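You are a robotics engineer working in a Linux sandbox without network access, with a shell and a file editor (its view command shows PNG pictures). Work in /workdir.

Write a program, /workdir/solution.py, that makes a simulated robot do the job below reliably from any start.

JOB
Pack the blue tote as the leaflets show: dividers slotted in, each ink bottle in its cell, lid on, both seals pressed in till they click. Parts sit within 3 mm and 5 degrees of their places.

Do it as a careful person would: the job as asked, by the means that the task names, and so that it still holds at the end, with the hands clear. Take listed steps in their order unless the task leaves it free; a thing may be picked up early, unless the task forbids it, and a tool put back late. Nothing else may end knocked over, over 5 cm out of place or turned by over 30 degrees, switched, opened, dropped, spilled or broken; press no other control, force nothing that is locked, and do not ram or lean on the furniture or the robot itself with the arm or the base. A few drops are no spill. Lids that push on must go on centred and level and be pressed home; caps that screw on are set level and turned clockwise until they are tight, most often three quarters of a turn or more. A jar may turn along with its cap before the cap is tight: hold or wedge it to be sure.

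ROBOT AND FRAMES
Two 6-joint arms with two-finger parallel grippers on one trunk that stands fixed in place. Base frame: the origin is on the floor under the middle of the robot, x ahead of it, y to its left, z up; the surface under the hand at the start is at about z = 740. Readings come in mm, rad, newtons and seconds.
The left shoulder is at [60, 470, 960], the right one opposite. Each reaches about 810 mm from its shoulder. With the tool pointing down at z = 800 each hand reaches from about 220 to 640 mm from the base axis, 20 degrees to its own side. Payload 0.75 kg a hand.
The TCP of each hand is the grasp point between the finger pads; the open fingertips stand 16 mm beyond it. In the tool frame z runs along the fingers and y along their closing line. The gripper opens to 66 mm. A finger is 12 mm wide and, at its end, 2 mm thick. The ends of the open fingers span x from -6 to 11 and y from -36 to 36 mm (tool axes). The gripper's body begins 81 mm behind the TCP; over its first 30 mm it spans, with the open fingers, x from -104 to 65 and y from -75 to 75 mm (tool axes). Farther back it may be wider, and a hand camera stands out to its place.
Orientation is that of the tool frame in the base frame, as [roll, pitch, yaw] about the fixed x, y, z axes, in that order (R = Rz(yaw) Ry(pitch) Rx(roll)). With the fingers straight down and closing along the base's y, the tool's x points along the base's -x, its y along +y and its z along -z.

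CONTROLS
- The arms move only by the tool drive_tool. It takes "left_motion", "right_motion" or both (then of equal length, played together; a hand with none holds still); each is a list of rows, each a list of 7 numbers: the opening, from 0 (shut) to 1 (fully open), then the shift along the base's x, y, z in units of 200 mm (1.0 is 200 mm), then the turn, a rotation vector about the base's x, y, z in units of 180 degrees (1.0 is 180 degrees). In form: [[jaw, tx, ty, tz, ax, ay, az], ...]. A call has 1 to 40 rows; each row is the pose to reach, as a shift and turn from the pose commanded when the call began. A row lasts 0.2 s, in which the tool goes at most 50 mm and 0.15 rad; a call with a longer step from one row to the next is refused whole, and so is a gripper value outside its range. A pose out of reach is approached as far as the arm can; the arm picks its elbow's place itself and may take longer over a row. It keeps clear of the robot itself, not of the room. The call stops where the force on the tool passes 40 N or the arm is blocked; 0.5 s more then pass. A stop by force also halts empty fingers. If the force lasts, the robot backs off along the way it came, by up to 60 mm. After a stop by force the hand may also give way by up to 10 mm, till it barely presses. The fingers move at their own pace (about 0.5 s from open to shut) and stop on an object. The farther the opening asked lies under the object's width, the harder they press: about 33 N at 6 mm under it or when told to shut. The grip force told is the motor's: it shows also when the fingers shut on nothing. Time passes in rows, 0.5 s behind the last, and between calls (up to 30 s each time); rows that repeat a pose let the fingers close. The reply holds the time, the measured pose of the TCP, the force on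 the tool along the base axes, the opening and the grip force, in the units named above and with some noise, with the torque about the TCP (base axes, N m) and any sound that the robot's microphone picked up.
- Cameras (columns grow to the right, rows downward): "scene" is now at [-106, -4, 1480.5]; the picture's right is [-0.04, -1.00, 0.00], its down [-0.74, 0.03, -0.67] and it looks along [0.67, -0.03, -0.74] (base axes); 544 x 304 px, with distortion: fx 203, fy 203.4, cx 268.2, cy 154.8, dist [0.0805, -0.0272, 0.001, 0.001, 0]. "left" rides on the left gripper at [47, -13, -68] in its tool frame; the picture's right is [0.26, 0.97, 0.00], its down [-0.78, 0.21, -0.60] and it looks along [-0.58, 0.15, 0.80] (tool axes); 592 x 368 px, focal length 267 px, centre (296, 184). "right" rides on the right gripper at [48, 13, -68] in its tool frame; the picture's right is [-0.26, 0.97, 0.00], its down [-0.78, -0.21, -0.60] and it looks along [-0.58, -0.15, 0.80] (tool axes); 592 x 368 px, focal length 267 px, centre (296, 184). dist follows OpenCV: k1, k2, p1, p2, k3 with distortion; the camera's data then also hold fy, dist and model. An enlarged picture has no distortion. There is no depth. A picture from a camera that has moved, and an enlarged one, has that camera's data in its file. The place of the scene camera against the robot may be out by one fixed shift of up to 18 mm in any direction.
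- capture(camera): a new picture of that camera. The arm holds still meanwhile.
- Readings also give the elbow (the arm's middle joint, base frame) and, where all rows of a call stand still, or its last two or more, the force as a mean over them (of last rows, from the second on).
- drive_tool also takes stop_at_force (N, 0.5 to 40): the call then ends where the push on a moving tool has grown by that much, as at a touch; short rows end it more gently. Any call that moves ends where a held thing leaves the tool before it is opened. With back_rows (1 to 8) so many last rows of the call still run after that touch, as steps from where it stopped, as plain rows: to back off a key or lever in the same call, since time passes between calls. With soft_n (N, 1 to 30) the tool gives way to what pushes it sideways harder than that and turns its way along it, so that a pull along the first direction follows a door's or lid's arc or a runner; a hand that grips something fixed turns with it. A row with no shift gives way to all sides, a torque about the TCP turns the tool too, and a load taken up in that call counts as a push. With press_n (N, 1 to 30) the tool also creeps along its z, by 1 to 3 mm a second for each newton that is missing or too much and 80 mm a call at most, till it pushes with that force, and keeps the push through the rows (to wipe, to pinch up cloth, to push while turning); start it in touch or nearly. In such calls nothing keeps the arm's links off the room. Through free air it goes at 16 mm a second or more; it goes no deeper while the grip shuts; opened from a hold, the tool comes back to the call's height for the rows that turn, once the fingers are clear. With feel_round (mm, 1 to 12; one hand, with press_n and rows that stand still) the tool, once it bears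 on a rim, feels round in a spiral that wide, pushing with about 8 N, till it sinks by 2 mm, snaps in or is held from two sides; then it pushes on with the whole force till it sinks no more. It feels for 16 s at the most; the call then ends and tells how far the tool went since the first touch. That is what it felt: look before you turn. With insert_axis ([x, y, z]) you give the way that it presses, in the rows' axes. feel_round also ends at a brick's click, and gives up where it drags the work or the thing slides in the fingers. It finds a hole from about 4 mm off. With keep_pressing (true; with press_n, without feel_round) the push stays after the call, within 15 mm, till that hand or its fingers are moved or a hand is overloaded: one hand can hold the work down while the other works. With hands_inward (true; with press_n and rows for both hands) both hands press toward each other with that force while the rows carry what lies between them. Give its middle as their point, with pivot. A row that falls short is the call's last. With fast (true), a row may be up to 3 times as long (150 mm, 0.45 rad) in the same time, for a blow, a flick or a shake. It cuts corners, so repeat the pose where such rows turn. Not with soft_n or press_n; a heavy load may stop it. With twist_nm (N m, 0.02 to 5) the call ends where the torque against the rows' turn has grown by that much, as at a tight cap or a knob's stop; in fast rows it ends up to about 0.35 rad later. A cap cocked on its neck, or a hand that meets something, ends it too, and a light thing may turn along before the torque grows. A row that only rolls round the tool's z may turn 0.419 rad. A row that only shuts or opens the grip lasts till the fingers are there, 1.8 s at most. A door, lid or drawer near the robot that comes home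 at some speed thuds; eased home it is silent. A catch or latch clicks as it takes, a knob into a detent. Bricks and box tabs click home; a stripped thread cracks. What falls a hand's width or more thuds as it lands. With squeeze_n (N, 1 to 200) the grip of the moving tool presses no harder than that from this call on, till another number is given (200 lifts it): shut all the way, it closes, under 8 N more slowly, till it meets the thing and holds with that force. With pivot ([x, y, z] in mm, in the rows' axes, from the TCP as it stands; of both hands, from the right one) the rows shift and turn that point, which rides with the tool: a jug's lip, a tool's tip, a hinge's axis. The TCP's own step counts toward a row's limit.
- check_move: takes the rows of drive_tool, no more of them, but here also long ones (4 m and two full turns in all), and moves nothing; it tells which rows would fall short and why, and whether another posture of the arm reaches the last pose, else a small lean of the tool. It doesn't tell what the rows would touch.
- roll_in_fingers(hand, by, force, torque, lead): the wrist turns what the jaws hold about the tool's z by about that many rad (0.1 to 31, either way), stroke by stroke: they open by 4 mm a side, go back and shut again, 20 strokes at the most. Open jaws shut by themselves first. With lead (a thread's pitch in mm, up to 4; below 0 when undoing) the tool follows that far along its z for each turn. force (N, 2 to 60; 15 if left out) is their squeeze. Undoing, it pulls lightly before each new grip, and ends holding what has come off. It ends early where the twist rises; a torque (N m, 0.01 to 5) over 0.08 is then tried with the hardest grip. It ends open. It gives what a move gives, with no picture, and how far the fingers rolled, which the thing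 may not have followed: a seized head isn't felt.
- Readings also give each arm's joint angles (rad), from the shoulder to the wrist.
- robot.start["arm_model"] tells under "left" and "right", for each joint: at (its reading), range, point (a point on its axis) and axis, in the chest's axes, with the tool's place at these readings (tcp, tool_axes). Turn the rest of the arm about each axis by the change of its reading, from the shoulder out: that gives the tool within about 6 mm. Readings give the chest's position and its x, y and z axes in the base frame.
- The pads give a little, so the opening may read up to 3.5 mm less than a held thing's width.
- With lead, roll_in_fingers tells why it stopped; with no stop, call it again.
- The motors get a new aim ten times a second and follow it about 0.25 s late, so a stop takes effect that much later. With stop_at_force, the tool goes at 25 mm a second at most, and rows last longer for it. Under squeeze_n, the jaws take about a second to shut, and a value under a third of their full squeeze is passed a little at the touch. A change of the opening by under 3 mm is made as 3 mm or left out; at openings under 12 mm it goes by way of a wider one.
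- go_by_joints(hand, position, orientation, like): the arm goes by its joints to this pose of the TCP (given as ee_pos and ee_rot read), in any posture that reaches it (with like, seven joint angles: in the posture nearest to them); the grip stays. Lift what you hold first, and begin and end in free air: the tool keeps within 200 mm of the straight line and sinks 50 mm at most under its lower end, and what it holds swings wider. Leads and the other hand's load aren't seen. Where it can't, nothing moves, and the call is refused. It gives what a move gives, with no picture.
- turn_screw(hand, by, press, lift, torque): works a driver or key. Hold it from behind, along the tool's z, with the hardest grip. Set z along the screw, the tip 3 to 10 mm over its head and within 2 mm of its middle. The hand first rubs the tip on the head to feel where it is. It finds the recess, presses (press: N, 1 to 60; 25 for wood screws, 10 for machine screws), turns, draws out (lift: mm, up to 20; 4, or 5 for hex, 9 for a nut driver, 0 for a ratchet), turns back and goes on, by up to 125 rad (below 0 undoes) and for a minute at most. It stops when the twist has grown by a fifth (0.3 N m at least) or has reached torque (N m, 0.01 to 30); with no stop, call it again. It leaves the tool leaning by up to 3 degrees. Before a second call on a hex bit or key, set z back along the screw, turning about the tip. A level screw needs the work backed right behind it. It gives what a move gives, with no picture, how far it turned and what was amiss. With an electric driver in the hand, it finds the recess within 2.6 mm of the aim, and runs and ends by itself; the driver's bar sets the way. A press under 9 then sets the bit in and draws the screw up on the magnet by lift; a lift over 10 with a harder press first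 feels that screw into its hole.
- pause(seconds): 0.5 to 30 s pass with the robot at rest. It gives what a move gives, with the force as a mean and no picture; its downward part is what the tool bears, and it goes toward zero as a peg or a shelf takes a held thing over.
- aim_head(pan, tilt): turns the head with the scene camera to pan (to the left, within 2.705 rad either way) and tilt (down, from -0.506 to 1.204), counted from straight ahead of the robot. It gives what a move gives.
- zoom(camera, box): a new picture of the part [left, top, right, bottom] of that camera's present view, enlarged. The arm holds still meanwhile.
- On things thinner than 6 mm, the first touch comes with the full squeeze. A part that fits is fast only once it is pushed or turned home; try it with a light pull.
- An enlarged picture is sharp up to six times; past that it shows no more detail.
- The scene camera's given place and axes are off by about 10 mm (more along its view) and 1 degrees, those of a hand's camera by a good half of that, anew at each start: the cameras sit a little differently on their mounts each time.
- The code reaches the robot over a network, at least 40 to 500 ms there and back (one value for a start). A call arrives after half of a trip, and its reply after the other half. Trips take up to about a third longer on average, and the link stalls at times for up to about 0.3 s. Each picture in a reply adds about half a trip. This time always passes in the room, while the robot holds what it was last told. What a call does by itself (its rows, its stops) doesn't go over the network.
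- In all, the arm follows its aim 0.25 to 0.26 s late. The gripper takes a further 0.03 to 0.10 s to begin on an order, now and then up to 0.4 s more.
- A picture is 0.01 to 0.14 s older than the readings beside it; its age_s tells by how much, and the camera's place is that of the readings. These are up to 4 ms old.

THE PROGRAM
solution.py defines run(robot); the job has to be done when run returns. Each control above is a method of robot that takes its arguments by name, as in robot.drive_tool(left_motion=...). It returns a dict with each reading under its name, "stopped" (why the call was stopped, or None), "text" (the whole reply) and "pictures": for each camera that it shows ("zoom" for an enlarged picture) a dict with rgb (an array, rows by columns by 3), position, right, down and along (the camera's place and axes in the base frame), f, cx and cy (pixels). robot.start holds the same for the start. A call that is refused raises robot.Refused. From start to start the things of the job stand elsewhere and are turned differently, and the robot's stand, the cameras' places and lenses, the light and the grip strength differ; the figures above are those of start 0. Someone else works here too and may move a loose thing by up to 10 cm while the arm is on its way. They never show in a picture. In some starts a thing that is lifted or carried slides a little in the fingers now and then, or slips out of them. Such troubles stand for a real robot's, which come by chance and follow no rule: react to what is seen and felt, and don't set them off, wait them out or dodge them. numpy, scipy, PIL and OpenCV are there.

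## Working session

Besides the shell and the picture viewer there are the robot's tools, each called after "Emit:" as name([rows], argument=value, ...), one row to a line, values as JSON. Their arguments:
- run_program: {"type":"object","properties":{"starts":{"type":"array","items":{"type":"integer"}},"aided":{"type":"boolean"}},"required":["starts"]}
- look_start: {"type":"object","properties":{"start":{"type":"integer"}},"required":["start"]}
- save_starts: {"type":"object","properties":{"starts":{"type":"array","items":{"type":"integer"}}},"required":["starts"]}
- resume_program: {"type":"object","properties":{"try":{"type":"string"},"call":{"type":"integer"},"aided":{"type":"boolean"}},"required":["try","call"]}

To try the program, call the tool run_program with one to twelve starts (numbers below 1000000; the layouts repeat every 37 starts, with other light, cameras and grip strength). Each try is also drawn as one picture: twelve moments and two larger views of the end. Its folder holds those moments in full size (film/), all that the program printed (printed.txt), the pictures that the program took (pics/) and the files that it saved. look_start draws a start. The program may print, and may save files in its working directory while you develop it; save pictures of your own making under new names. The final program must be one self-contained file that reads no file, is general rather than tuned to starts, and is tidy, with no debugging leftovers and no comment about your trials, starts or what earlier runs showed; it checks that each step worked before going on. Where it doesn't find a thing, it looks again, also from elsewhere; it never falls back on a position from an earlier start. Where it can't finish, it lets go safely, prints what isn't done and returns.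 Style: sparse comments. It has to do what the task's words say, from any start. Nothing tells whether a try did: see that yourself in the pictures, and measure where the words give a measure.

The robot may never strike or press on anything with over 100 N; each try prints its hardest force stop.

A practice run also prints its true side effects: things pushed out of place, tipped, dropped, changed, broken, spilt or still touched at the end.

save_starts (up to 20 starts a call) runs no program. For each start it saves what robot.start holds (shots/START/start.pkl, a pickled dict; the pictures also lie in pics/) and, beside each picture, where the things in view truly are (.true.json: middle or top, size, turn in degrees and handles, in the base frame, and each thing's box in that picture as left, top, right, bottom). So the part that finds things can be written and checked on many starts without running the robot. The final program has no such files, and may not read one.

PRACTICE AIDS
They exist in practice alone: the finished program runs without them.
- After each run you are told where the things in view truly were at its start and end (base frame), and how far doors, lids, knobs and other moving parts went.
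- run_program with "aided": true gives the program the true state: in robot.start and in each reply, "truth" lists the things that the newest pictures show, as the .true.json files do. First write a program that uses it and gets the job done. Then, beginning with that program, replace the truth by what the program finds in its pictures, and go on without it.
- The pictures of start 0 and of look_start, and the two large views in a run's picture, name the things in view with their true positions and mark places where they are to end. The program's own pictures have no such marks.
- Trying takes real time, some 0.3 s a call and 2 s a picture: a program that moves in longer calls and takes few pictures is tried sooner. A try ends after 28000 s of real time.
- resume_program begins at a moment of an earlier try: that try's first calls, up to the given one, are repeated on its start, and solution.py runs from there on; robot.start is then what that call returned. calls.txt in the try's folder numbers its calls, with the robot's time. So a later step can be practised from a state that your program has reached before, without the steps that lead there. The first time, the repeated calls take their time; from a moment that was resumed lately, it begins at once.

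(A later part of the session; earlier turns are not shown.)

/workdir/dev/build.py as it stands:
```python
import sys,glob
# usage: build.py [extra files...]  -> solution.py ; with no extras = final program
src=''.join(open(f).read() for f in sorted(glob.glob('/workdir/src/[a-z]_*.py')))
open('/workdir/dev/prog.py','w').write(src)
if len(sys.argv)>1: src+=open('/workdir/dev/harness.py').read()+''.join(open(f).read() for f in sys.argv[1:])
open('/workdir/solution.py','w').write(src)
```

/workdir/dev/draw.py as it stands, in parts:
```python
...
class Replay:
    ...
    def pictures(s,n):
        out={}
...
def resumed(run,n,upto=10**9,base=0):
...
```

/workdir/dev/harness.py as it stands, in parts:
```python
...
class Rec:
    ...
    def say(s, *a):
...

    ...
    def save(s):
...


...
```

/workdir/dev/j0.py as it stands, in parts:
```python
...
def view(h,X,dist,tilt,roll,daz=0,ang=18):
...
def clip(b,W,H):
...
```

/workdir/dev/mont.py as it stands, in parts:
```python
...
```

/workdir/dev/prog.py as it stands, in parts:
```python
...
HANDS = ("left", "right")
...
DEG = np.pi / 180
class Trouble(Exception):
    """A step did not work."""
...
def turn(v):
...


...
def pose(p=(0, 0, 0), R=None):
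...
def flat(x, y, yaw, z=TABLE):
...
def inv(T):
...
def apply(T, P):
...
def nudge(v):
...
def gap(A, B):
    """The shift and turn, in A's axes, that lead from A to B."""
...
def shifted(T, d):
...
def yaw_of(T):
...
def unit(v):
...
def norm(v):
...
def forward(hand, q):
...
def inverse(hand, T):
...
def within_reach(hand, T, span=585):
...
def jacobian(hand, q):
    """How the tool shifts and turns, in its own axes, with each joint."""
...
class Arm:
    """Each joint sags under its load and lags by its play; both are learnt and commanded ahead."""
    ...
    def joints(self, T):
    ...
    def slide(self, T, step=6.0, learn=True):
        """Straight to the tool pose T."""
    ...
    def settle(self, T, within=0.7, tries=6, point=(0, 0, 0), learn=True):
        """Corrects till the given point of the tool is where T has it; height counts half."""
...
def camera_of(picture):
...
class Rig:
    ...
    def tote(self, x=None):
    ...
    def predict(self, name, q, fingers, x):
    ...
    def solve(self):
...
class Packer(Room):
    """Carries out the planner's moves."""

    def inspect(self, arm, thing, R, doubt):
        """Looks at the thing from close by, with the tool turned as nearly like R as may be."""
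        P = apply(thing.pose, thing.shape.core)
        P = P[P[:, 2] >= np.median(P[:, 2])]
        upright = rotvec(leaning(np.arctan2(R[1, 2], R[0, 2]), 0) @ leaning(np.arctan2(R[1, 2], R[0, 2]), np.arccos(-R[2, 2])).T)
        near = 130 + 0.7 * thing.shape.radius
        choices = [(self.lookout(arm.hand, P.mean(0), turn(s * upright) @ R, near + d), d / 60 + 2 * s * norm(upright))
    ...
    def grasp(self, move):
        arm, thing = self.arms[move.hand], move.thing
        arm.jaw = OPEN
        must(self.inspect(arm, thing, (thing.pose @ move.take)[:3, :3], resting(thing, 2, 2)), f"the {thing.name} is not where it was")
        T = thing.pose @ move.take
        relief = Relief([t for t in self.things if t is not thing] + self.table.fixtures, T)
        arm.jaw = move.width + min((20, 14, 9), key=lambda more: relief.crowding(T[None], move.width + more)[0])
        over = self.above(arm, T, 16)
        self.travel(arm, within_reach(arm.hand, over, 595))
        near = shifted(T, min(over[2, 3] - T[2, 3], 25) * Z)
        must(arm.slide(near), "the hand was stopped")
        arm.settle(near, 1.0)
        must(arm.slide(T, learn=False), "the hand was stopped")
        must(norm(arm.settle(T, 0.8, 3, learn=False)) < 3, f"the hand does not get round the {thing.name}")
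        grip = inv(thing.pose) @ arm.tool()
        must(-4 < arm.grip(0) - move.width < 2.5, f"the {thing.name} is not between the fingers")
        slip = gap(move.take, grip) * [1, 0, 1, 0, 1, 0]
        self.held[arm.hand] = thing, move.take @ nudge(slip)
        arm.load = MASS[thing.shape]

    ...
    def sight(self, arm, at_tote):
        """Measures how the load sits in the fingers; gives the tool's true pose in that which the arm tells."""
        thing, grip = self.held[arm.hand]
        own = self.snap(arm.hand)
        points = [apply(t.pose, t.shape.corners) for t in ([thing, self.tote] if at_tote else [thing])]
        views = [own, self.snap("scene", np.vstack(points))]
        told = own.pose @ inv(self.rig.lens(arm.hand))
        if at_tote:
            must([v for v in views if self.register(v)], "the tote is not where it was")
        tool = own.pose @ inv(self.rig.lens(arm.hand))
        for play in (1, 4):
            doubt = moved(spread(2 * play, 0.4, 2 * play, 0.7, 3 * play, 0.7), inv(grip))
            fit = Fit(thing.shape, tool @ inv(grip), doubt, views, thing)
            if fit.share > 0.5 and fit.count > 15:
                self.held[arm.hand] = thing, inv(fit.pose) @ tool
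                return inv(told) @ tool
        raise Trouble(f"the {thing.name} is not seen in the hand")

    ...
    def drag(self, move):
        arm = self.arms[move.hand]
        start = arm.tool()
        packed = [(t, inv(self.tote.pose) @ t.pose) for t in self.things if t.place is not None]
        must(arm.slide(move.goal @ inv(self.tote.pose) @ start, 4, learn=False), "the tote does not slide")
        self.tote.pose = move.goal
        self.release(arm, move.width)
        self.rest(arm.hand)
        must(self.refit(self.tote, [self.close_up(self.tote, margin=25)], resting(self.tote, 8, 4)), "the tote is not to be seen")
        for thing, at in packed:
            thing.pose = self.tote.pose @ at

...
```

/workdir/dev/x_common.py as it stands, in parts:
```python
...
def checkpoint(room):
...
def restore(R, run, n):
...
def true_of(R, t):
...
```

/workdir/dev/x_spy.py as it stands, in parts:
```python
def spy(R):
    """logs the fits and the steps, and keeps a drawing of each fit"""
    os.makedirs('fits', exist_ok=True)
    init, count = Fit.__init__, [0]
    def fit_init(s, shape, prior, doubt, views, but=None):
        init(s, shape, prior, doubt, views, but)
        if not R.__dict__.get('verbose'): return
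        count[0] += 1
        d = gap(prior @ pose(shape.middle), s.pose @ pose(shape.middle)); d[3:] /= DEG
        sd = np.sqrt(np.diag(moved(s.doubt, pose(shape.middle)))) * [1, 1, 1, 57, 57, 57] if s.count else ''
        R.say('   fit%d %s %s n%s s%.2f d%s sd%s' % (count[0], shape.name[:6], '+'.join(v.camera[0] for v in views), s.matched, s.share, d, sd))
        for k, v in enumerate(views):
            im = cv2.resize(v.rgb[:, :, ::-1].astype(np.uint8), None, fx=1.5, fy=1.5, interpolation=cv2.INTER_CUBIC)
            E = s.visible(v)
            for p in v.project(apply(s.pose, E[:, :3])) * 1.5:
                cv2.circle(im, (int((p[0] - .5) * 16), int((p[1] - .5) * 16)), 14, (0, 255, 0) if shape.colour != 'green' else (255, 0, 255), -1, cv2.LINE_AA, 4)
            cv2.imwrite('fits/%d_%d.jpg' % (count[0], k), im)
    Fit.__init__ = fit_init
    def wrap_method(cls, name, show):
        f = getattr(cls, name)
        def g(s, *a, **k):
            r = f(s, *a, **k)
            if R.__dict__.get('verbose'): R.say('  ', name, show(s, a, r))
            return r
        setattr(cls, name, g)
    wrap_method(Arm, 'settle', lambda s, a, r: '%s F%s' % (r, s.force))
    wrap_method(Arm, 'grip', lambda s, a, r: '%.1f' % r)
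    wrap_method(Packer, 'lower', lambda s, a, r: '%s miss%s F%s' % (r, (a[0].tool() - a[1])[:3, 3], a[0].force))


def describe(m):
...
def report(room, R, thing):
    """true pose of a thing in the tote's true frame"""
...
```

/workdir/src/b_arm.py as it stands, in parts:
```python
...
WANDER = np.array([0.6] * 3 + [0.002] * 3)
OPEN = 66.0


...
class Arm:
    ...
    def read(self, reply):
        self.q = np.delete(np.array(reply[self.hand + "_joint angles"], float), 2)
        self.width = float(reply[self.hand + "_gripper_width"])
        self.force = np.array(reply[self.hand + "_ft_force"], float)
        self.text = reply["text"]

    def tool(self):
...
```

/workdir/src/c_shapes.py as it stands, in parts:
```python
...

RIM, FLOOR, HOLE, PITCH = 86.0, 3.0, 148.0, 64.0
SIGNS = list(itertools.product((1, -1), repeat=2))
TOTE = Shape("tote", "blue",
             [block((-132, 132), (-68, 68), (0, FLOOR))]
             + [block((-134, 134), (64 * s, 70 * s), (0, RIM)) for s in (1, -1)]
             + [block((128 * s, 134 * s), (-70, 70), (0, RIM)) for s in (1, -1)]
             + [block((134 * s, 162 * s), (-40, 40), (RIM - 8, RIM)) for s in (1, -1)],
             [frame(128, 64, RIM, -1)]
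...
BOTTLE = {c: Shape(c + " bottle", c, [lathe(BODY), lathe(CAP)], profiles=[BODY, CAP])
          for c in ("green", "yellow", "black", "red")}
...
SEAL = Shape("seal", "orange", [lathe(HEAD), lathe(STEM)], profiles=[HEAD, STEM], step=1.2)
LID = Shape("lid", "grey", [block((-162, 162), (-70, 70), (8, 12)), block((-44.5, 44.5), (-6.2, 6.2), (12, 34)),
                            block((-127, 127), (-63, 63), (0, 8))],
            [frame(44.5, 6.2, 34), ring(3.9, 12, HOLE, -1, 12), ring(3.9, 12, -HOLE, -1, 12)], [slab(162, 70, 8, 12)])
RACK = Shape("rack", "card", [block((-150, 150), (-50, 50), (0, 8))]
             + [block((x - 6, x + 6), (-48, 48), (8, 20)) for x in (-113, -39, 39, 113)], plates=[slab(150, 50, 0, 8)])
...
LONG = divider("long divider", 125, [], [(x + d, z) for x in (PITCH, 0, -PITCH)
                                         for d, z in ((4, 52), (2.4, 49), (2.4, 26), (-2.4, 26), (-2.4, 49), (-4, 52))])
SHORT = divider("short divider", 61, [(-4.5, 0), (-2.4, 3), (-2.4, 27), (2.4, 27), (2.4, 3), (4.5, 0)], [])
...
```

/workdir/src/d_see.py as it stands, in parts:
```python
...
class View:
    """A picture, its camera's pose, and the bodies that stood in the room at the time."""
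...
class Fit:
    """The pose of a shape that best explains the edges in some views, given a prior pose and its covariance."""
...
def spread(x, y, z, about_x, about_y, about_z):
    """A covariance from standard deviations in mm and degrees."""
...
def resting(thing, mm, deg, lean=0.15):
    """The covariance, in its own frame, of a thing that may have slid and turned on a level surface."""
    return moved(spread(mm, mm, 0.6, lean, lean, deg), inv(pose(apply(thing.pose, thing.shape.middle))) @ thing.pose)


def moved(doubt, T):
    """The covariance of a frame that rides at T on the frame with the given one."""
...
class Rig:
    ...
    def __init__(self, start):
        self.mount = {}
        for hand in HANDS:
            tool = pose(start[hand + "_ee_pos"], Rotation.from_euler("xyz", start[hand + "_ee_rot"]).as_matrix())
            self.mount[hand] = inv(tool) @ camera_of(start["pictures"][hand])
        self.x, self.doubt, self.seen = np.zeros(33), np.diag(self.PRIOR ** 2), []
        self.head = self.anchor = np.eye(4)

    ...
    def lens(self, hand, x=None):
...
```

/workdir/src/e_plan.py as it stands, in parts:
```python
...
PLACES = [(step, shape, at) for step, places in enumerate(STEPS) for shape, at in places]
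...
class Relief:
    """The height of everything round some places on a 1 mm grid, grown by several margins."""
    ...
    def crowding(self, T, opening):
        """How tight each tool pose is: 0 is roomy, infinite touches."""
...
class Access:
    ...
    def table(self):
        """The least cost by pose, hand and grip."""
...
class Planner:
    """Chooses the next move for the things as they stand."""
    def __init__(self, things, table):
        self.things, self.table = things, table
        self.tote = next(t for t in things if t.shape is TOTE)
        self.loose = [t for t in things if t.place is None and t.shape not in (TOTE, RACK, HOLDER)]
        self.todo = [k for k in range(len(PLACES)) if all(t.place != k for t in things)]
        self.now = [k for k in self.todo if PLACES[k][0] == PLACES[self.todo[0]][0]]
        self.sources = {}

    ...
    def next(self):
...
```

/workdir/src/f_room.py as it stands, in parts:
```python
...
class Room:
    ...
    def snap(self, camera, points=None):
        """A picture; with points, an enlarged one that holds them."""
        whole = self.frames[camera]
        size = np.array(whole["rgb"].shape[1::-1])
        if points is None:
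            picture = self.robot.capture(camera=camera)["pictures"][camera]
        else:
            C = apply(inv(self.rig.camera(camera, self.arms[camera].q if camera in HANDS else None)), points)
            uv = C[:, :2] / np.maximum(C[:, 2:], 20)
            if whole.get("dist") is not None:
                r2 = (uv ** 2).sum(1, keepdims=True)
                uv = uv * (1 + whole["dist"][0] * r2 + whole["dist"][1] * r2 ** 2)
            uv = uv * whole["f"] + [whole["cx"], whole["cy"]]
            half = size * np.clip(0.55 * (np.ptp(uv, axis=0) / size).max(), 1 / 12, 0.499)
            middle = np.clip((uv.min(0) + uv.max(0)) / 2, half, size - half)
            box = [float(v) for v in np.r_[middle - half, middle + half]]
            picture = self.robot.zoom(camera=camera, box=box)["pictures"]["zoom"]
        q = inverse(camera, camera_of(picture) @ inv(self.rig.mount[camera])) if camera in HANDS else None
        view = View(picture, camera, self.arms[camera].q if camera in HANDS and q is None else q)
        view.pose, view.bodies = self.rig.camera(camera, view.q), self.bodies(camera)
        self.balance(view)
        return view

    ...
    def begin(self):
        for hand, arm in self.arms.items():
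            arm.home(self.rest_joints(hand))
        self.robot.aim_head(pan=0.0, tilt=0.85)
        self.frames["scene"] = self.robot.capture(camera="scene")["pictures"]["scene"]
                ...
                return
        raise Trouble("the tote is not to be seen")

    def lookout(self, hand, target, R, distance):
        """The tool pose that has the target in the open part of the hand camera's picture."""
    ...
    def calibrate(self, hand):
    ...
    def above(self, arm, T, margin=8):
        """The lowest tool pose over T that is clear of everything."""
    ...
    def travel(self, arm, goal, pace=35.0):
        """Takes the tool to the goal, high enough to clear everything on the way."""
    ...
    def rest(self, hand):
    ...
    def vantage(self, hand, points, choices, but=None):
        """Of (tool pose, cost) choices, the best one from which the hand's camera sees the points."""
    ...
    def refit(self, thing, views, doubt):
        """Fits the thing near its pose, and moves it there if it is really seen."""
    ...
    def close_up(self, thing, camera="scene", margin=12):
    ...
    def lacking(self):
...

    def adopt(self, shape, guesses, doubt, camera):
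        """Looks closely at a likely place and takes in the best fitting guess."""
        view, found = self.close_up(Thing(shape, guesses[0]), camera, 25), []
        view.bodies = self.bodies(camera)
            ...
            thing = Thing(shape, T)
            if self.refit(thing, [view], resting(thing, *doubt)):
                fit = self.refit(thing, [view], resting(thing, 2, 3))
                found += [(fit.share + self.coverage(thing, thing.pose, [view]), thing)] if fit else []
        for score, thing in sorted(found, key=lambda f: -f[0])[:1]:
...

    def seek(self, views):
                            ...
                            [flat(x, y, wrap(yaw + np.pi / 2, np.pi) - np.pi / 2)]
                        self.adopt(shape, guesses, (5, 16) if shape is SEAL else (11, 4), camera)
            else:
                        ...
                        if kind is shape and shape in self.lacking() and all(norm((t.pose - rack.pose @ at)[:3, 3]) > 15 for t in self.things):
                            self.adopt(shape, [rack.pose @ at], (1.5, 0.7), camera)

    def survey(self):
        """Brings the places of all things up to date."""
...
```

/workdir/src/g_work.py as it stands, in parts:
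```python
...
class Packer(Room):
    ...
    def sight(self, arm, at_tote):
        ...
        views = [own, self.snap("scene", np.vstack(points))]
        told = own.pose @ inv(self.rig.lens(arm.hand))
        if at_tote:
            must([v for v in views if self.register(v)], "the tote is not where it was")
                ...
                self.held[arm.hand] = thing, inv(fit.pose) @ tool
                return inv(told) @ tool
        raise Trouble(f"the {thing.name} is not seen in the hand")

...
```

```bash
cd /workdir; cat > dev/t.py <<'E'
from draw import *
import copy
for run in ('021_start111','021_start114','021_start117'):
    R,room=resumed(run,56 if '111' in run else 57)
    last={}; shots={h:[] for h in HANDS}
    for i,(n,k,r) in enumerate(R.log[:56]):
        if 'left_ee_pos' in r: last=r
        if n in('capture','zoom') and k['camera'] in HANDS:
            h=k['camera']; p=list(R.pictures(i+1).values())[0]
            shots[h].append((pose(last[h+'_ee_pos'],Rotation.from_euler('xyz',last[h+'_ee_rot']).as_matrix()),camera_of(p)))
    M={h:room.rig.mount[h]@nudge(np.mean([gap(room.rig.mount[h],inv(t)@c) for t,c in shots[h]],0)) for h in HANDS}
    print(run,[ (M[h][:3,3],M[h][:3,2]*100) for h in HANDS])
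    for mode in ('pic0','picmean','read','avg'):
        rig=copy.deepcopy(room.rig); seen=[]
        for (cam,q,fing),T,info in rig.seen:
            if cam in HANDS:
                t,c=min(shots[cam],key=lambda s:norm(inverse(cam,s[0])-q))
                a,b=inverse(cam,c@inv(M[cam])),inverse(cam,t)
                q={'pic0':q,'picmean':a,'read':b,'avg':(a+b)/2}[mode]
            seen.append(((cam,q,fing),T,info))
        rig.seen=seen
        for i in range(3): rig.solve()
        res=[(k,gap(rig.predict(*k,rig.x),T),info) for k,T,info in rig.seen]
        print('  ',mode,'chi tote',[round(np.mean([m@I@m for k,m,I in res if k[0]==h and not k[2]]),1) for h in HANDS],'fing',[round(np.mean([m@I@m for k,m,I in res if k[0]==h and k[2]]),1) for h in HANDS],'rms',np.sqrt(np.mean([m[:3]**2 for k,m,I in res if k[0]!='scene' and not k[2]],0)),'tote',rig.tote()[:2,3],rig.x[:6]*57.3)
E
python dev/t.py
```

```text
021_start111 [(array([ 47.49, -12.82, -68.72]), array([-57.71,  15.18,  80.25])), (array([ 47.24,  12.61, -66.94]), array([-57.7 , -15.38,  80.21]))]
   pic0 chi tote [np.float64(4.0), np.float64(21.2)] fing [np.float64(1.1), np.float64(2.3)] rms [0.88 1.38 1.  ] tote [ 551.03 -133.7 ] [-1.2   0.61 -0.88  0.28  3.63 -2.65]
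   picmean chi tote [np.float64(4.3), np.float64(15.3)] fing [np.float64(1.0), np.float64(2.2)] rms [0.9  1.41 1.03] tote [ 550.7 -133.4] [-1.19  0.59 -0.84  0.28  3.63 -2.75]
   read chi tote [np.float64(3.6), np.float64(9.8)] fing [np.float64(1.0), np.float64(2.3)] rms [0.68 1.2  0.78] tote [ 549.55 -133.72] [-1.05  0.43 -0.69  0.2   3.67 -2.63]
   avg chi tote [np.float64(3.5), np.float64(12.2)] fing [np.float64(1.0), np.float64(2.2)] rms [0.78 1.29 0.89] tote [ 550.13 -133.55] [-1.12  0.51 -0.77  0.24  3.65 -2.69]
021_start114 [(array([ 47.44, -12.35, -68.82]), array([-57.67,  15.27,  80.25])), (array([ 48.03,  12.38, -68.11]), array([-57.78, -15.25,  80.18]))]
   pic0 chi tote [np.float64(2.4), np.float64(8.7)] fing [np.float64(3.2), np.float64(3.6)] rms [0.57 0.68 0.48] tote [483.75  57.28] [ 0.72  0.49 -0.85 -0.34 -0.27 -0.66]
   picmean chi tote [np.float64(1.4), np.float64(4.5)] fing [np.float64(3.2), np.float64(3.4)] rms [0.4  0.55 0.37] tote [484.48  57.94] [ 0.63  0.49 -0.85 -0.34 -0.27 -0.8 ]
   read chi tote [np.float64(1.6), np.float64(5.7)] fing [np.float64(3.2), np.float64(3.4)] rms [0.65 0.53 0.4 ] tote [484.28  58.26] [ 0.56  0.45 -0.78 -0.35 -0.27 -0.88]
   avg chi tote [np.float64(1.3), np.float64(4.1)] fing [np.float64(3.2), np.float64(3.4)] rms [0.46 0.48 0.36] tote [484.38  58.09] [ 0.59  0.47 -0.82 -0.35 -0.27 -0.84]
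021_start117 [(array([ 47.62, -12.41, -68.96]), array([-57.67,  15.38,  80.23])), (array([ 47.16,  12.01, -67.21]), array([-57.63, -15.2 ,  80.3 ]))]
   pic0 chi tote [np.float64(1.6), np.float64(4.9)] fing [np.float64(1.6), np.float64(1.0)] rms [0.33 0.43 0.26] tote [527.66  -5.57] [-0.03  0.34 -0.51 -1.08  1.82 -3.48]
   picmean chi tote [np.float64(0.8), np.float64(1.3)] fing [np.float64(1.4), np.float64(1.1)] rms [0.27 0.35 0.21] tote [528.02  -5.23] [-0.06  0.29 -0.48 -1.08  1.8  -3.54]
   read chi tote [np.float64(0.7), np.float64(1.0)] fing [np.float64(1.5), np.float64(1.2)] rms [0.16 0.43 0.32] tote [527.77  -5.55] [-0.07  0.26 -0.46 -1.04  1.86 -3.64]
   avg chi tote [np.float64(0.5), np.float64(0.7)] fing [np.float64(1.4), np.float64(1.1)] rms [0.12 0.33 0.21] tote [527.89  -5.39] [-0.07  0.28 -0.47 -1.06  1.83 -3.59]
```

```bash
cd /workdir; python - <<'E'
p='src/b_arm.py'; s=open(p).read()
s=s.replace('''        self.q = np.delete(np.array(reply[self.hand + "_joint angles"], float), 2)
''','''        q = np.delete(np.array(reply[self.hand + "_joint angles"], float), 2)
        J = jacobian(self.hand, q) / READING[:, None]
        self.q = q + np.linalg.solve(J.T @ J + np.eye(6) / 0.001 ** 2, J.T @ (gap(forward(self.hand, q), told(reply, self.hand)) / READING))
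''')
s=s.replace('''OPEN = 66.0
''','''READING = np.array([0.1] * 3 + [0.0006] * 3)
OPEN = 66.0


def told(reply, hand):
    return pose(reply[hand + "_ee_pos"], Rotation.from_euler("xyz", reply[hand + "_ee_rot"]).as_matrix())
''')
open(p,'w').write(s)
p='src/d_see.py'; s=open(p).read()
a=s.index("        self.mount = {}"); b=s.index("        self.x, self.doubt, self.seen")
s=s[:a]+'''        self.mount = {hand: inv(told(start, hand)) @ camera_of(start["pictures"][hand]) for hand in HANDS}
'''+s[b:]
open(p,'w').write(s)
p='src/f_room.py'; s=open(p).read()
a=s.index("        q = inverse(camera, camera_of(picture)"); b=s.index("        view.pose, view.bodies = self.rig.camera")
s=s[:a]+'''        view = View(picture, camera, self.arms[camera].q if camera in HANDS else None)
'''+s[b:]
open(p,'w').write(s)
p='src/g_work.py'; s=open(p).read()
s=s.replace('''        told = own.pose @ inv(self.rig.lens(arm.hand))
''','').replace("inv(told) @ tool","inv(arm.tool()) @ tool")
open(p,'w').write(s)
E
python dev/build.py; a=runs/021_start114/fits; python dev/mont.py dev/m.png 2 0.8 $a/3_0.jpg $a/7_0.jpg $a/15_0.jpg runs/021_start111/fits/5_0.jpg
```

```text
(no output)
```

View /workdir/dev/m.png

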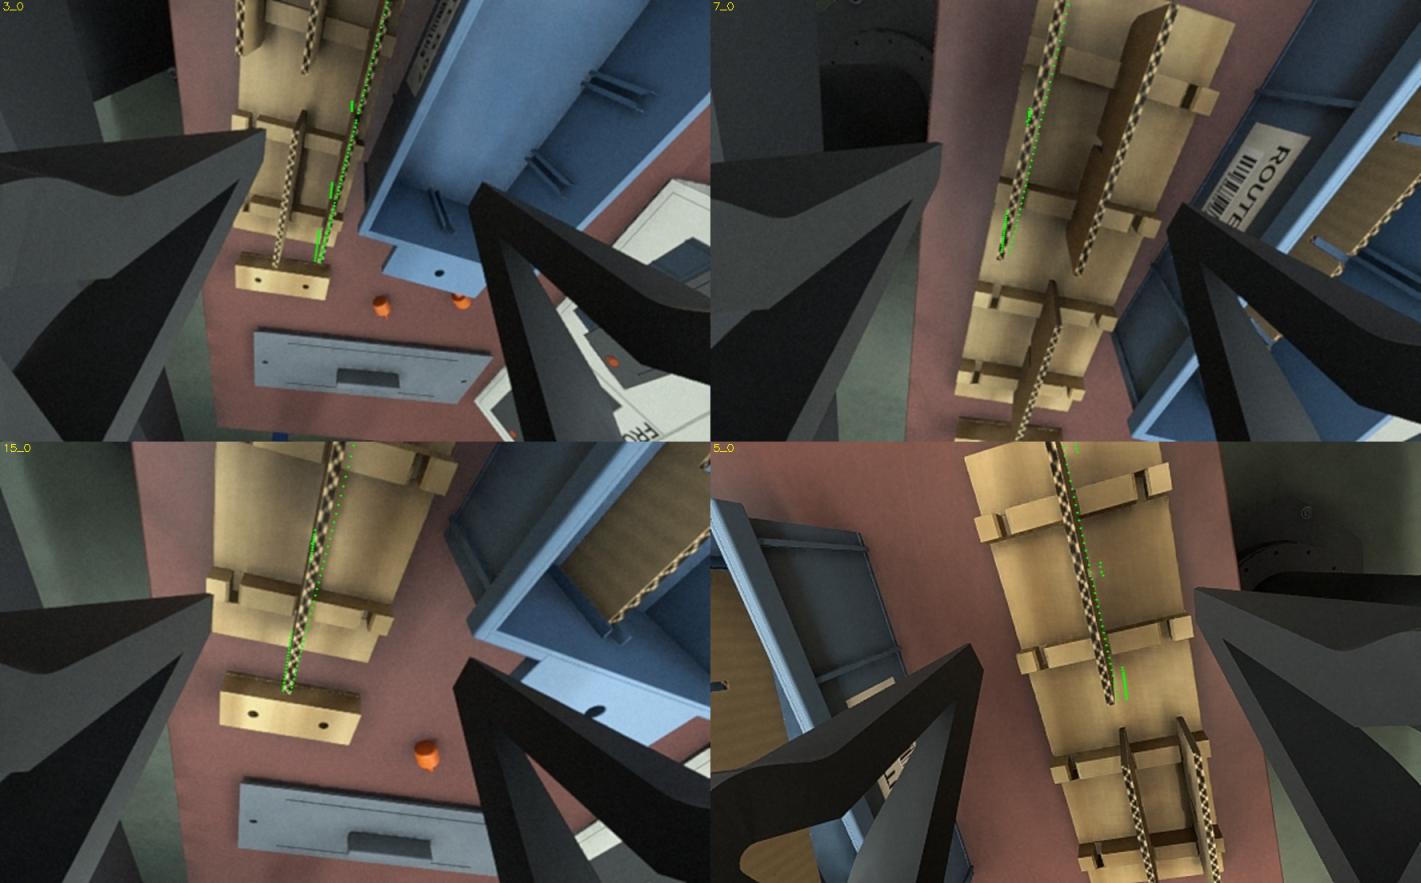

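```bash
cd /workdir; python - <<'E'
p='src/c_shapes.py'; s=open(p).read()
s=s.replace("86.0, 3.0, 148.0","86.0, 4.0, 148.0"); open(p,'w').write(s)
p='src/f_room.py'; s=open(p).read()
s=s.replace('''    def adopt(self, shape, guesses, doubt, camera):
        """Looks closely at a likely place and takes in the best fitting guess."""
''','''    def adopt(self, shape, guesses, mm, deg, camera):
        """Looks closely at a likely place and takes in the best fitting guess."""
''')
s=s.replace('''            if self.refit(thing, [view], resting(thing, *doubt)):
                fit = self.refit(thing, [view], resting(thing, 2, 3))
''','''            if self.refit(thing, [view], resting(thing, mm, deg)):
                fit = self.refit(thing, [view], resting(thing, 2, 3))
''')
s=s.replace("self.adopt(shape, guesses, (5, 16) if shape is SEAL else (11, 4), camera)","self.adopt(shape, guesses, *((5, 16) if shape is SEAL else (11, 4)), camera)")
s=s.replace("self.adopt(shape, [rack.pose @ at], (1.5, 0.7), camera)","self.adopt(shape, [rack.pose @ at], 2, 1, camera)")
open(p,'w').write(s)
p='src/d_see.py'; s=open(p).read()
s=s.replace('''    """The covariance, in its own frame, of a thing that may have slid and turned on a level surface."""
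''','''    """The covariance, in its own frame, of a thing that may have slid and turned on a level surface, or in its slot."""
    if thing.shape in (LONG, SHORT):
        return spread(mm, 0.3, 0.5, 0.7, 0.15, 0.15)
''')
open(p,'w').write(s)
E
cat > src/g_work.py <<'E'


# ---------------------------------------------------------------- handling

MASS = {LONG: 0.03, SHORT: 0.015, LID: 0.15, SEAL: 0.0, TOTE: 0.0, **{b: 0.1 for b in BOTTLE.values()}}
# Heights over its place at which a part is lined up, and at which it has found its way in.
ENTRY = {LONG: (65, 44), SHORT: (65, 44), LID: (13, 0), SEAL: (20, 7), **{b: (58, 5) for b in BOTTLE.values()}}


def must(done, what):
    if not done:
        raise Trouble(what)


class Packer(Room):
    """Carries out the planner's moves."""

    def visit(self, arm, thing, R):
        """A view of the thing from close by, with the tool turned as nearly like R as may be."""
        P = apply(thing.pose, thing.shape.core)
        P = P[P[:, 2] >= np.median(P[:, 2])]
        upright = unit(np.cross(R[:, 2], -Z)) * np.arccos(np.clip(-R[2, 2], -1, 1))
        near = 130 + 0.7 * thing.shape.radius
        choices = [(self.lookout(arm.hand, P.mean(0), turn(s * upright) @ R, near + d), d / 60 + 2 * s * norm(upright))
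                   for d in (0, 30, 70, 120, 180) for s in (0, 0.35, 0.7, 1)]
        T = self.vantage(arm.hand, P, choices, thing)
        if T is None:
            return self.close_up(thing)
        self.travel(arm, T)
        return self.snap(arm.hand) if thing.shape.radius > 50 else self.close_up(thing, arm.hand)

    def grasp(self, move):
        arm, thing = self.arms[move.hand], move.thing
        arm.jaw = OPEN
        view = self.visit(arm, thing, (thing.pose @ move.take)[:3, :3])
        if thing.shape in (LONG, SHORT):
            rack = self.find(RACK)[0]
            before = view.pose
            must(self.register(view, rack), "the rack is not where it was")
            thing.pose = before @ inv(view.pose) @ thing.pose
        else:
            must(self.refit(thing, [view], resting(thing, 2, 2)), f"the {thing.name} is not where it was")
        T = thing.pose @ move.take
        relief = Relief([t for t in self.things if t is not thing] + self.table.fixtures, T)
        arm.jaw = move.width + min((20, 14, 9), key=lambda more: relief.crowding(T[None], move.width + more)[0])
        over = self.above(arm, T, 16)
        self.travel(arm, within_reach(arm.hand, over, 595))
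        near = shifted(T, min(over[2, 3] - T[2, 3], 25) * Z)
        must(arm.slide(near), "the hand was stopped")
        arm.settle(near, 1.0)
        must(arm.slide(T, learn=False), "the hand was stopped")
        must(norm(arm.settle(T, 1.0, 3, learn=False)) < 3, f"the hand does not get round the {thing.name}")
        grip = inv(thing.pose) @ arm.tool()
        must(-3.5 < arm.grip(0) - move.width < 2.5, f"the {thing.name} is not between the fingers")
        self.held[arm.hand] = thing, move.take @ nudge(gap(move.take, grip) * [1, 0, 1, 0, 1, 0])
        arm.load = MASS[thing.shape]

    def find(self, shape):
        return [t for t in self.things if t.shape is shape]

    def release(self, arm, width):
        self.held.pop(arm.hand)
        arm.load = 0.0
        arm.grip(width + 9)
        self.withdraw(arm)

    def withdraw(self, arm):
        over = within_reach(arm.hand, self.above(arm, arm.tool(), 8), 595)
        must(arm.slide(shifted(over, 3 * Z), 8, learn=False), "the hand was stopped")

    def register(self, view, mark):
        """Corrects the view's pose by a thing whose place is known."""
        doubt = moved(spread(1.5, 1.5, 1, 0.25, 0.25, 0.4), pose(-mark.shape.middle))
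        fit = Fit(mark.shape, mark.pose, doubt, [view], mark)
        if fit.share > 0.5 and fit.count > 20:
            view.pose = mark.pose @ inv(fit.pose) @ view.pose
            return True
        return False

    def sight(self, arm, mark, error):
        """Measures how the load sits in the fingers, and gives the tool's true pose within the one that is read."""
        thing, grip = self.held[arm.hand]
        own = self.snap(arm.hand)
        own.pose = arm.tool() @ error @ self.rig.lens(arm.hand)
        views = [own, self.snap("scene", np.vstack([apply(t.pose, t.shape.corners) for t in (thing, mark) if t]))]
        if mark:
            must([v for v in views if self.register(v, mark)], f"the {mark.name} is not where it was")
        tool = own.pose @ inv(self.rig.lens(arm.hand))
        for play in (1, 4):
            doubt = moved(spread(2 * play, 0.4, 2 * play, 0.7, 3 * play, 0.7), inv(grip))
            fit = Fit(thing.shape, tool @ inv(grip), doubt, views, thing)
            if fit.share > 0.6 and fit.count > 15:
                self.held[arm.hand] = thing, inv(fit.pose) @ tool
                return inv(arm.tool()) @ tool
        raise Trouble(f"the {thing.name} is not seen in the hand")

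    def aim(self, arm, goal, height, error):
        """The pose to be read when the load is at this height over the goal."""
        return shifted(goal @ self.held[arm.hand][1] @ inv(error), height * Z)

    def bring(self, arm, goal, height, error, free=True):
        T = self.aim(arm, goal, height, error)
        must(arm.slide(T, 4, free), "the hand was stopped")
        if free:
            arm.settle(T, 0.6, point=apply(inv(T), goal[:3, 3] + height * Z))
        return (arm.tool() - T)[:3, 3]

    def insert(self, arm, goal, mark):
        """Lines the load up over its place and leads it in; tries again if it catches."""
        thing, error = self.held[arm.hand][0], np.eye(4)
        mouth, inside = ENTRY[thing.shape]
        clear = self.above(arm, self.aim(arm, goal, 0, error))[2, 3] - self.aim(arm, goal, 0, error)[2, 3]
        self.travel(arm, self.aim(arm, goal, max(clear, mouth), error), 25)
        for attempt in range(4):
            error = self.sight(arm, mark, error)
            if clear > mouth + 10:
                self.bring(arm, goal, clear, error)
            self.bring(arm, goal, mouth, error)
            error = self.sight(arm, mark, error)
            self.bring(arm, goal, mouth, error)
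            grip = self.held[arm.hand][1]
            if self.bring(arm, goal, inside, error, False)[2] < 4:
                error = self.sight(arm, mark, error)
                if norm(gap(grip, self.held[arm.hand][1])[3:]) < 3 * DEG:
                    if thing.shape is SEAL:
                        return self.press(arm, self.aim(arm, goal, 0, error))
                    if thing.shape in BOTTLE.values():
                        self.bring(arm, goal, inside, error)
                    if self.bring(arm, goal, -1, error, False)[2] < 4:
                        return
            must(arm.slide(shifted(arm.tool(), (max(clear, mouth) + self.aim(arm, goal, 0, error)[2, 3] - arm.tool()[2, 3]) * Z), learn=False), "the hand was stopped")
        raise Trouble(f"the {thing.name} does not go in")

    def press(self, arm, T):
        """Pushes straight down at T, harder step by step, till it clicks."""
        for force in range(0, 36, 5):
            arm.load = -force / 9.81
            ran = arm.follow([arm.joints(T)] * 2, learn=False)
            if "click" in arm.text or not ran:
                break
        arm.load = 0.0
        arm.follow([arm.q] * 2, learn=False)

    def carry(self, move):
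        arm, thing = self.arms[move.hand], move.thing
        goal = move.goal @ move.leave @ inv(move.take)
        self.withdraw(arm)
        if move.place is None:
            error = np.eye(4)
            self.travel(arm, self.above(arm, self.aim(arm, goal, 0, error)), 25)
            error = self.sight(arm, None, error)
            self.bring(arm, goal, 6, error)
            self.bring(arm, goal, -1.5, error, False)
        else:
            self.insert(arm, goal, self.find(LID)[0] if thing.shape is SEAL else self.tote)
        thing.pose, thing.place = goal, move.place
        self.release(arm, move.width)

    def drag(self, move):
        arm = self.arms[move.hand]
        packed = [(t, inv(self.tote.pose) @ t.pose) for t in self.things if t.place is not None]
        must(arm.slide(move.goal @ inv(self.tote.pose) @ arm.tool(), 4, learn=False), "the tote does not slide")
        self.tote.pose = move.goal
        for thing, at in packed:
            thing.pose = self.tote.pose @ at
        self.release(arm, move.width)
        self.rest(arm.hand)
        must(self.refit(self.tote, [self.close_up(self.tote, margin=25)], resting(self.tote, 8, 4)), "the tote is not to be seen")
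        for thing, at in packed:
            thing.pose = self.tote.pose @ at

    def perform(self, move):
        self.grasp(move)
        return self.drag(move) if move.thing is self.tote else self.carry(move)
E
python - <<'E'
p='/workdir/dev/x_spy.py'; s=open(p).read()
s=s.replace("""    wrap_method(Packer, 'lower', lambda s, a, r: '%s miss%s F%s' % (r, (a[0].tool() - a[1])[:3, 3], a[0].force))
""","""    def rel(s, arm):
        thing = s.held[arm.hand][0]; o, t = true_of(R, thing), true_of(R, s.tote)
        if not (o and t): return ''
        T = flat(*t['centre'][:2], yaw_of(s.tote.pose))
        return 'true%s tilt%s' % (apply(inv(T), o['centre']), o['tilt'])
    wrap_method(Packer, 'bring', lambda s, a, r: 'h%d miss%s F%s %s' % (a[2], r, a[0].force, rel(s, a[0])))
    follow = Arm.follow
    def fol(s, path, *a, **k):
        r = follow(s, path, *a, **k)
        if s.load < 0: R.say('   push %.0f' % (-9.81 * s.load), (s.tool() - forward(s.hand, path[-1] + s.offset))[:3, 3], s.force)
        return r
    Arm.follow = fol
""").replace("    wrap_method(Arm, 'settle', lambda s, a, r: '%s F%s' % (r, s.force))\n","")
open(p,'w').write(s)
E
cat > dev/x_4.py <<'E'
RESUME = None


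def run(robot):
    R = Rec(robot); spy(R)
    try:
        if RESUME:
            room = restore(R, *RESUME)
        else:
            room = Packer(R); room.begin()
            for hand in HANDS: room.calibrate(hand)
        for n in range(30):
            room.survey(); R.verbose = 1
            R.say('CHECKPOINT', checkpoint(room), 't', R.t, 'lacking', [s.name for s in room.lacking()])
            t0 = time.process_time(); P = Planner(room.things, room.table)
            if not P.todo: break
            m = P.next()
            R.say(describe(m), 'cpu %.0f' % (time.process_time() - t0))
            try:
                room.perform(m); room.rest(m.hand); report(room, R, m.thing)
            except Trouble as e:
                R.say('TROUBLE', e)
                if room.held: break
                room.withdraw(room.arms[m.hand])
            R.verbose = 0
    except Exception:
        R.say(traceback.format_exc()[-700:])
    R.save()
E
python - <<'E'
p='/workdir/src/e_plan.py'; s=open(p).read()
s=s.replace("self.now = [k for k in self.todo if PLACES[k][0] == PLACES[self.todo[0]][0]]","self.now = [k for k in self.todo if PLACES[k][0] == PLACES[self.todo[0]][0]]")
open(p,'w').write(s)
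E
python dev/build.py dev/x_common.py dev/x_spy.py dev/x_4.py; python -c "import solution"
```

```text
(no output)
```

Emit:
run_program(starts=[111,117,114,118], aided=true)

```text
start 111: the program ran to its end; ended at 637 s after 305 calls; force stops 0; side effects: tote short0 is still touched; picture: runs/023_start111/film.png
truly, at the start (base frame, mm): blue tote middle [548.0, -141.0, 783.0], turned -97.0 degrees; long divider middle [391.0, -121.0, 774.0], turned -92.0 degrees; short divider middle [358.0, -42.0, 774.0], turned -92.0 degrees; short divider middle [352.0, -198.0, 774.0], turned -92.0 degrees; short divider middle [322.0, -40.0, 774.0], turned -92.0 degrees; red ink bottle middle [389.0, 167.0, 776.0], turned 71.0 degrees; black ink bottle middle [535.0, 186.0, 776.0], turned 91.0 degrees; yellow ink bottle middle [679.0, 159.0, 776.0], turned 86.0 degrees; green ink bottle middle [584.0, 110.0, 776.0], turned 177.0 degrees; green ink bottle middle [380.0, 298.0, 776.0], turned -160.0 degrees; yellow ink bottle middle [299.0, 243.0, 776.0], turned -89.0 degrees; black ink bottle middle [533.0, 292.0, 776.0], turned -73.0 degrees; red ink bottle middle [504.0, 108.0, 776.0], turned -13.0 degrees; grey tote lid middle [512.0, -552.0, 757.0], turned -149.0 degrees; orange seal middle [637.0, -353.0, 749.0], turned 12.0 degrees; orange seal middle [430.0, -330.0, 749.0], turned -75.0 degrees
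truly, at the end (base frame, mm): blue tote middle [551.0, -140.0, 783.0], turned -97.0 degrees; long divider middle [552.0, -140.0, 770.0], turned -97.0 degrees; short divider middle [560.0, -76.0, 858.0], turned 173.0 degrees; short divider middle [551.0, -140.0, 770.0], turned -7.0 degrees; short divider middle [544.0, -204.0, 770.0], turned 173.0 degrees; red ink bottle middle [436.0, 143.0, 776.0], turned 72.0 degrees; black ink bottle middle [535.0, 186.0, 776.0], turned 91.0 degrees; yellow ink bottle middle [679.0, 159.0, 776.0], turned 86.0 degrees; green ink bottle middle [584.0, 110.0, 776.0], turned 177.0 degrees; green ink bottle middle [380.0, 298.0, 776.0], turned -160.0 degrees; yellow ink bottle middle [299.0, 243.0, 776.0], turned -89.0 degrees; black ink bottle middle [533.0, 292.0, 776.0], turned -73.0 degrees; red ink bottle middle [504.0, 108.0, 776.0], turned -13.0 degrees; grey tote lid middle [512.0, -552.0, 757.0], turned -149.0 degrees; orange seal middle [637.0, -353.0, 749.0], turned 12.0 degrees; orange seal middle [430.0, -330.0, 749.0], turned -75.0 degrees

start 117: the program ran to its end; ended at 282 s after 120 calls; force stops 0; side effects: tote long is still touched; picture: runs/023_start117/film.png
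truly, at the start (base frame, mm): blue tote middle [528.0, -9.0, 783.0], turned 91.0 degrees; long divider middle [355.0, -8.0, 774.0], turned -92.0 degrees; short divider middle [322.0, 72.0, 774.0], turned -92.0 degrees; short divider middle [315.0, -84.0, 774.0], turned -92.0 degrees; short divider middle [286.0, 73.0, 774.0], turned -92.0 degrees; red ink bottle middle [592.0, 207.0, 776.0], turned -50.0 degrees; black ink bottle middle [422.0, 235.0, 776.0], turned 96.0 degrees; yellow ink bottle middle [510.0, 196.0, 776.0], turned -90.0 degrees; green ink bottle middle [597.0, 303.0, 776.0], turned -153.0 degrees; green ink bottle middle [595.0, 399.0, 776.0], turned 83.0 degrees; yellow ink bottle middle [503.0, 443.0, 776.0], turned -77.0 degrees; black ink bottle middle [340.0, 217.0, 776.0], turned -90.0 degrees; red ink bottle middle [367.0, 316.0, 776.0], turned -66.0 degrees; grey tote lid middle [444.0, -360.0, 757.0], turned 177.0 degrees; orange seal middle [430.0, -249.0, 749.0], turned 25.0 degrees; orange seal middle [517.0, -226.0, 749.0], turned -173.0 degrees
truly, at the end (base frame, mm): blue tote middle [458.0, 17.0, 783.0], turned 83.0 degrees; long divider middle [458.0, 19.0, 860.0], turned -97.0 degrees; short divider middle [318.0, 72.0, 774.0], turned -92.0 degrees; short divider middle [312.0, -84.0, 774.0], turned -92.0 degrees; short divider middle [282.0, 73.0, 774.0], turned -92.0 degrees; red ink bottle middle [592.0, 207.0, 776.0], turned -50.0 degrees; black ink bottle middle [422.0, 235.0, 776.0], turned 96.0 degrees; yellow ink bottle middle [510.0, 196.0, 776.0], turned -90.0 degrees; green ink bottle middle [597.0, 303.0, 776.0], turned -153.0 degrees; green ink bottle middle [595.0, 399.0, 776.0], turned 83.0 degrees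; yellow ink bottle middle [503.0, 443.0, 776.0], turned -77.0 degrees; black ink bottle middle [340.0, 217.0, 776.0], turned -90.0 degrees; red ink bottle middle [367.0, 316.0, 776.0], turned -66.0 degrees; grey tote lid middle [444.0, -360.0, 757.0], turned 177.0 degrees; orange seal middle [430.0, -249.0, 749.0], turned 25.0 degrees; orange seal middle [517.0, -226.0, 749.0], turned -173.0 degrees

start 114: the program ran to its end; ended at 1128 s after 602 calls; force stops 0; side effects: tote lid is still touched; picture: runs/023_start114/film.png
truly, at the start (base frame, mm): blue tote middle [483.0, 61.0, 783.0], turned -93.0 degrees; long divider middle [354.0, 45.0, 774.0], turned -93.0 degrees; short divider middle [322.0, 124.0, 774.0], turned -93.0 degrees; short divider middle [315.0, -32.0, 774.0], turned -93.0 degrees; short divider middle [286.0, 126.0, 774.0], turned -93.0 degrees; red ink bottle middle [303.0, 257.0, 776.0], turned -96.0 degrees; black ink bottle middle [445.0, 382.0, 776.0], turned -103.0 degrees; yellow ink bottle middle [632.0, 203.0, 776.0], turned 176.0 degrees; green ink bottle middle [318.0, 464.0, 776.0], turned 171.0 degrees; green ink bottle middle [476.0, 493.0, 776.0], turned 122.0 degrees; yellow ink bottle middle [537.0, 272.0, 776.0], turned 96.0 degrees; black ink bottle middle [574.0, 352.0, 776.0], turned -75.0 degrees; red ink bottle middle [565.0, 504.0, 776.0], turned -18.0 degrees; grey tote lid middle [449.0, -331.0, 757.0], turned 2.0 degrees; orange seal middle [513.0, -146.0, 749.0], turned -47.0 degrees; orange seal middle [435.0, -189.0, 749.0], turned 122.0 degrees
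truly, at the end (base frame, mm): blue tote middle [458.0, 97.0, 783.0], turned -98.0 degrees; long divider middle [458.0, 97.0, 770.0], turned -98.0 degrees; short divider middle [467.0, 160.0, 770.0], turned -8.0 degrees; short divider middle [449.0, 33.0, 770.0], turned -8.0 degrees; short divider middle [458.0, 97.0, 770.0], turned -8.0 degrees; red ink bottle middle [440.0, 195.0, 780.0], turned -105.0 degrees; black ink bottle middle [430.0, 134.0, 780.0], turned -123.0 degrees; yellow ink bottle middle [496.0, 124.0, 780.0], turned -147.0 degrees; green ink bottle middle [505.0, 189.0, 780.0], turned 27.0 degrees; green ink bottle middle [412.0, 5.0, 780.0], turned -170.0 degrees; yellow ink bottle middle [418.0, 71.0, 780.0], turned 58.0 degrees; black ink bottle middle [486.0, 60.0, 780.0], turned -95.0 degrees; red ink bottle middle [477.0, -3.0, 780.0], turned -57.0 degrees; grey tote lid middle [438.0, -272.0, 841.0], turned -10.0 degrees; orange seal middle [513.0, -146.0, 749.0], turned -47.0 degrees; orange seal middle [435.0, -189.0, 749.0], turned 122.0 degrees

start 118: the program ran to its end; ended at 127 s after 59 calls; force stops 0; side effects: none; picture: runs/023_start118/film.png
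truly, at the start (base frame, mm): blue tote middle [523.0, 74.0, 783.0], turned -97.0 degrees; long divider middle [401.0, 50.0, 774.0], turned -90.0 degrees; short divider middle [365.0, 128.0, 774.0], turned -90.0 degrees; short divider middle [365.0, -28.0, 774.0], turned -90.0 degrees; short divider middle [329.0, 128.0, 774.0], turned -90.0 degrees; red ink bottle middle [441.0, 294.0, 776.0], turned 111.0 degrees; black ink bottle middle [674.0, 186.0, 776.0], turned -64.0 degrees; yellow ink bottle middle [541.0, 349.0, 776.0], turned 96.0 degrees; green ink bottle middle [356.0, 423.0, 776.0], turned 38.0 degrees; green ink bottle middle [543.0, 426.0, 776.0], turned 9.0 degrees; yellow ink bottle middle [460.0, 482.0, 776.0], turned 56.0 degrees; black ink bottle middle [631.0, 360.0, 776.0], turned -5.0 degrees; red ink bottle middle [329.0, 299.0, 776.0], turned -152.0 degrees; grey tote lid middle [537.0, -409.0, 757.0], turned -29.0 degrees; orange seal middle [286.0, -36.0, 749.0], turned 65.0 degrees; orange seal middle [523.0, -164.0, 749.0], turned 147.0 degrees
truly, at the end (base frame, mm): blue tote middle [523.0, 74.0, 783.0], turned -97.0 degrees; long divider middle [401.0, 50.0, 774.0], turned -90.0 degrees; short divider middle [365.0, 128.0, 774.0], turned -90.0 degrees; short divider middle [365.0, -28.0, 774.0], turned -90.0 degrees; short divider middle [329.0, 128.0, 774.0], turned -90.0 degrees; red ink bottle middle [441.0, 294.0, 776.0], turned 111.0 degrees; black ink bottle middle [674.0, 186.0, 776.0], turned -64.0 degrees; yellow ink bottle middle [541.0, 349.0, 776.0], turned 96.0 degrees; green ink bottle middle [356.0, 423.0, 776.0], turned 38.0 degrees; green ink bottle middle [543.0, 426.0, 776.0], turned 9.0 degrees; yellow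 ink bottle middle [460.0, 482.0, 776.0], turned 56.0 degrees; black ink bottle middle [631.0, 360.0, 776.0], turned -5.0 degrees; red ink bottle middle [329.0, 299.0, 776.0], turned -152.0 degrees; grey tote lid middle [537.0, -409.0, 757.0], turned -29.0 degrees; orange seal middle [286.0, -36.0, 749.0], turned 65.0 degrees; orange seal middle [523.0, -164.0, 749.0], turned 147.0 degrees
```

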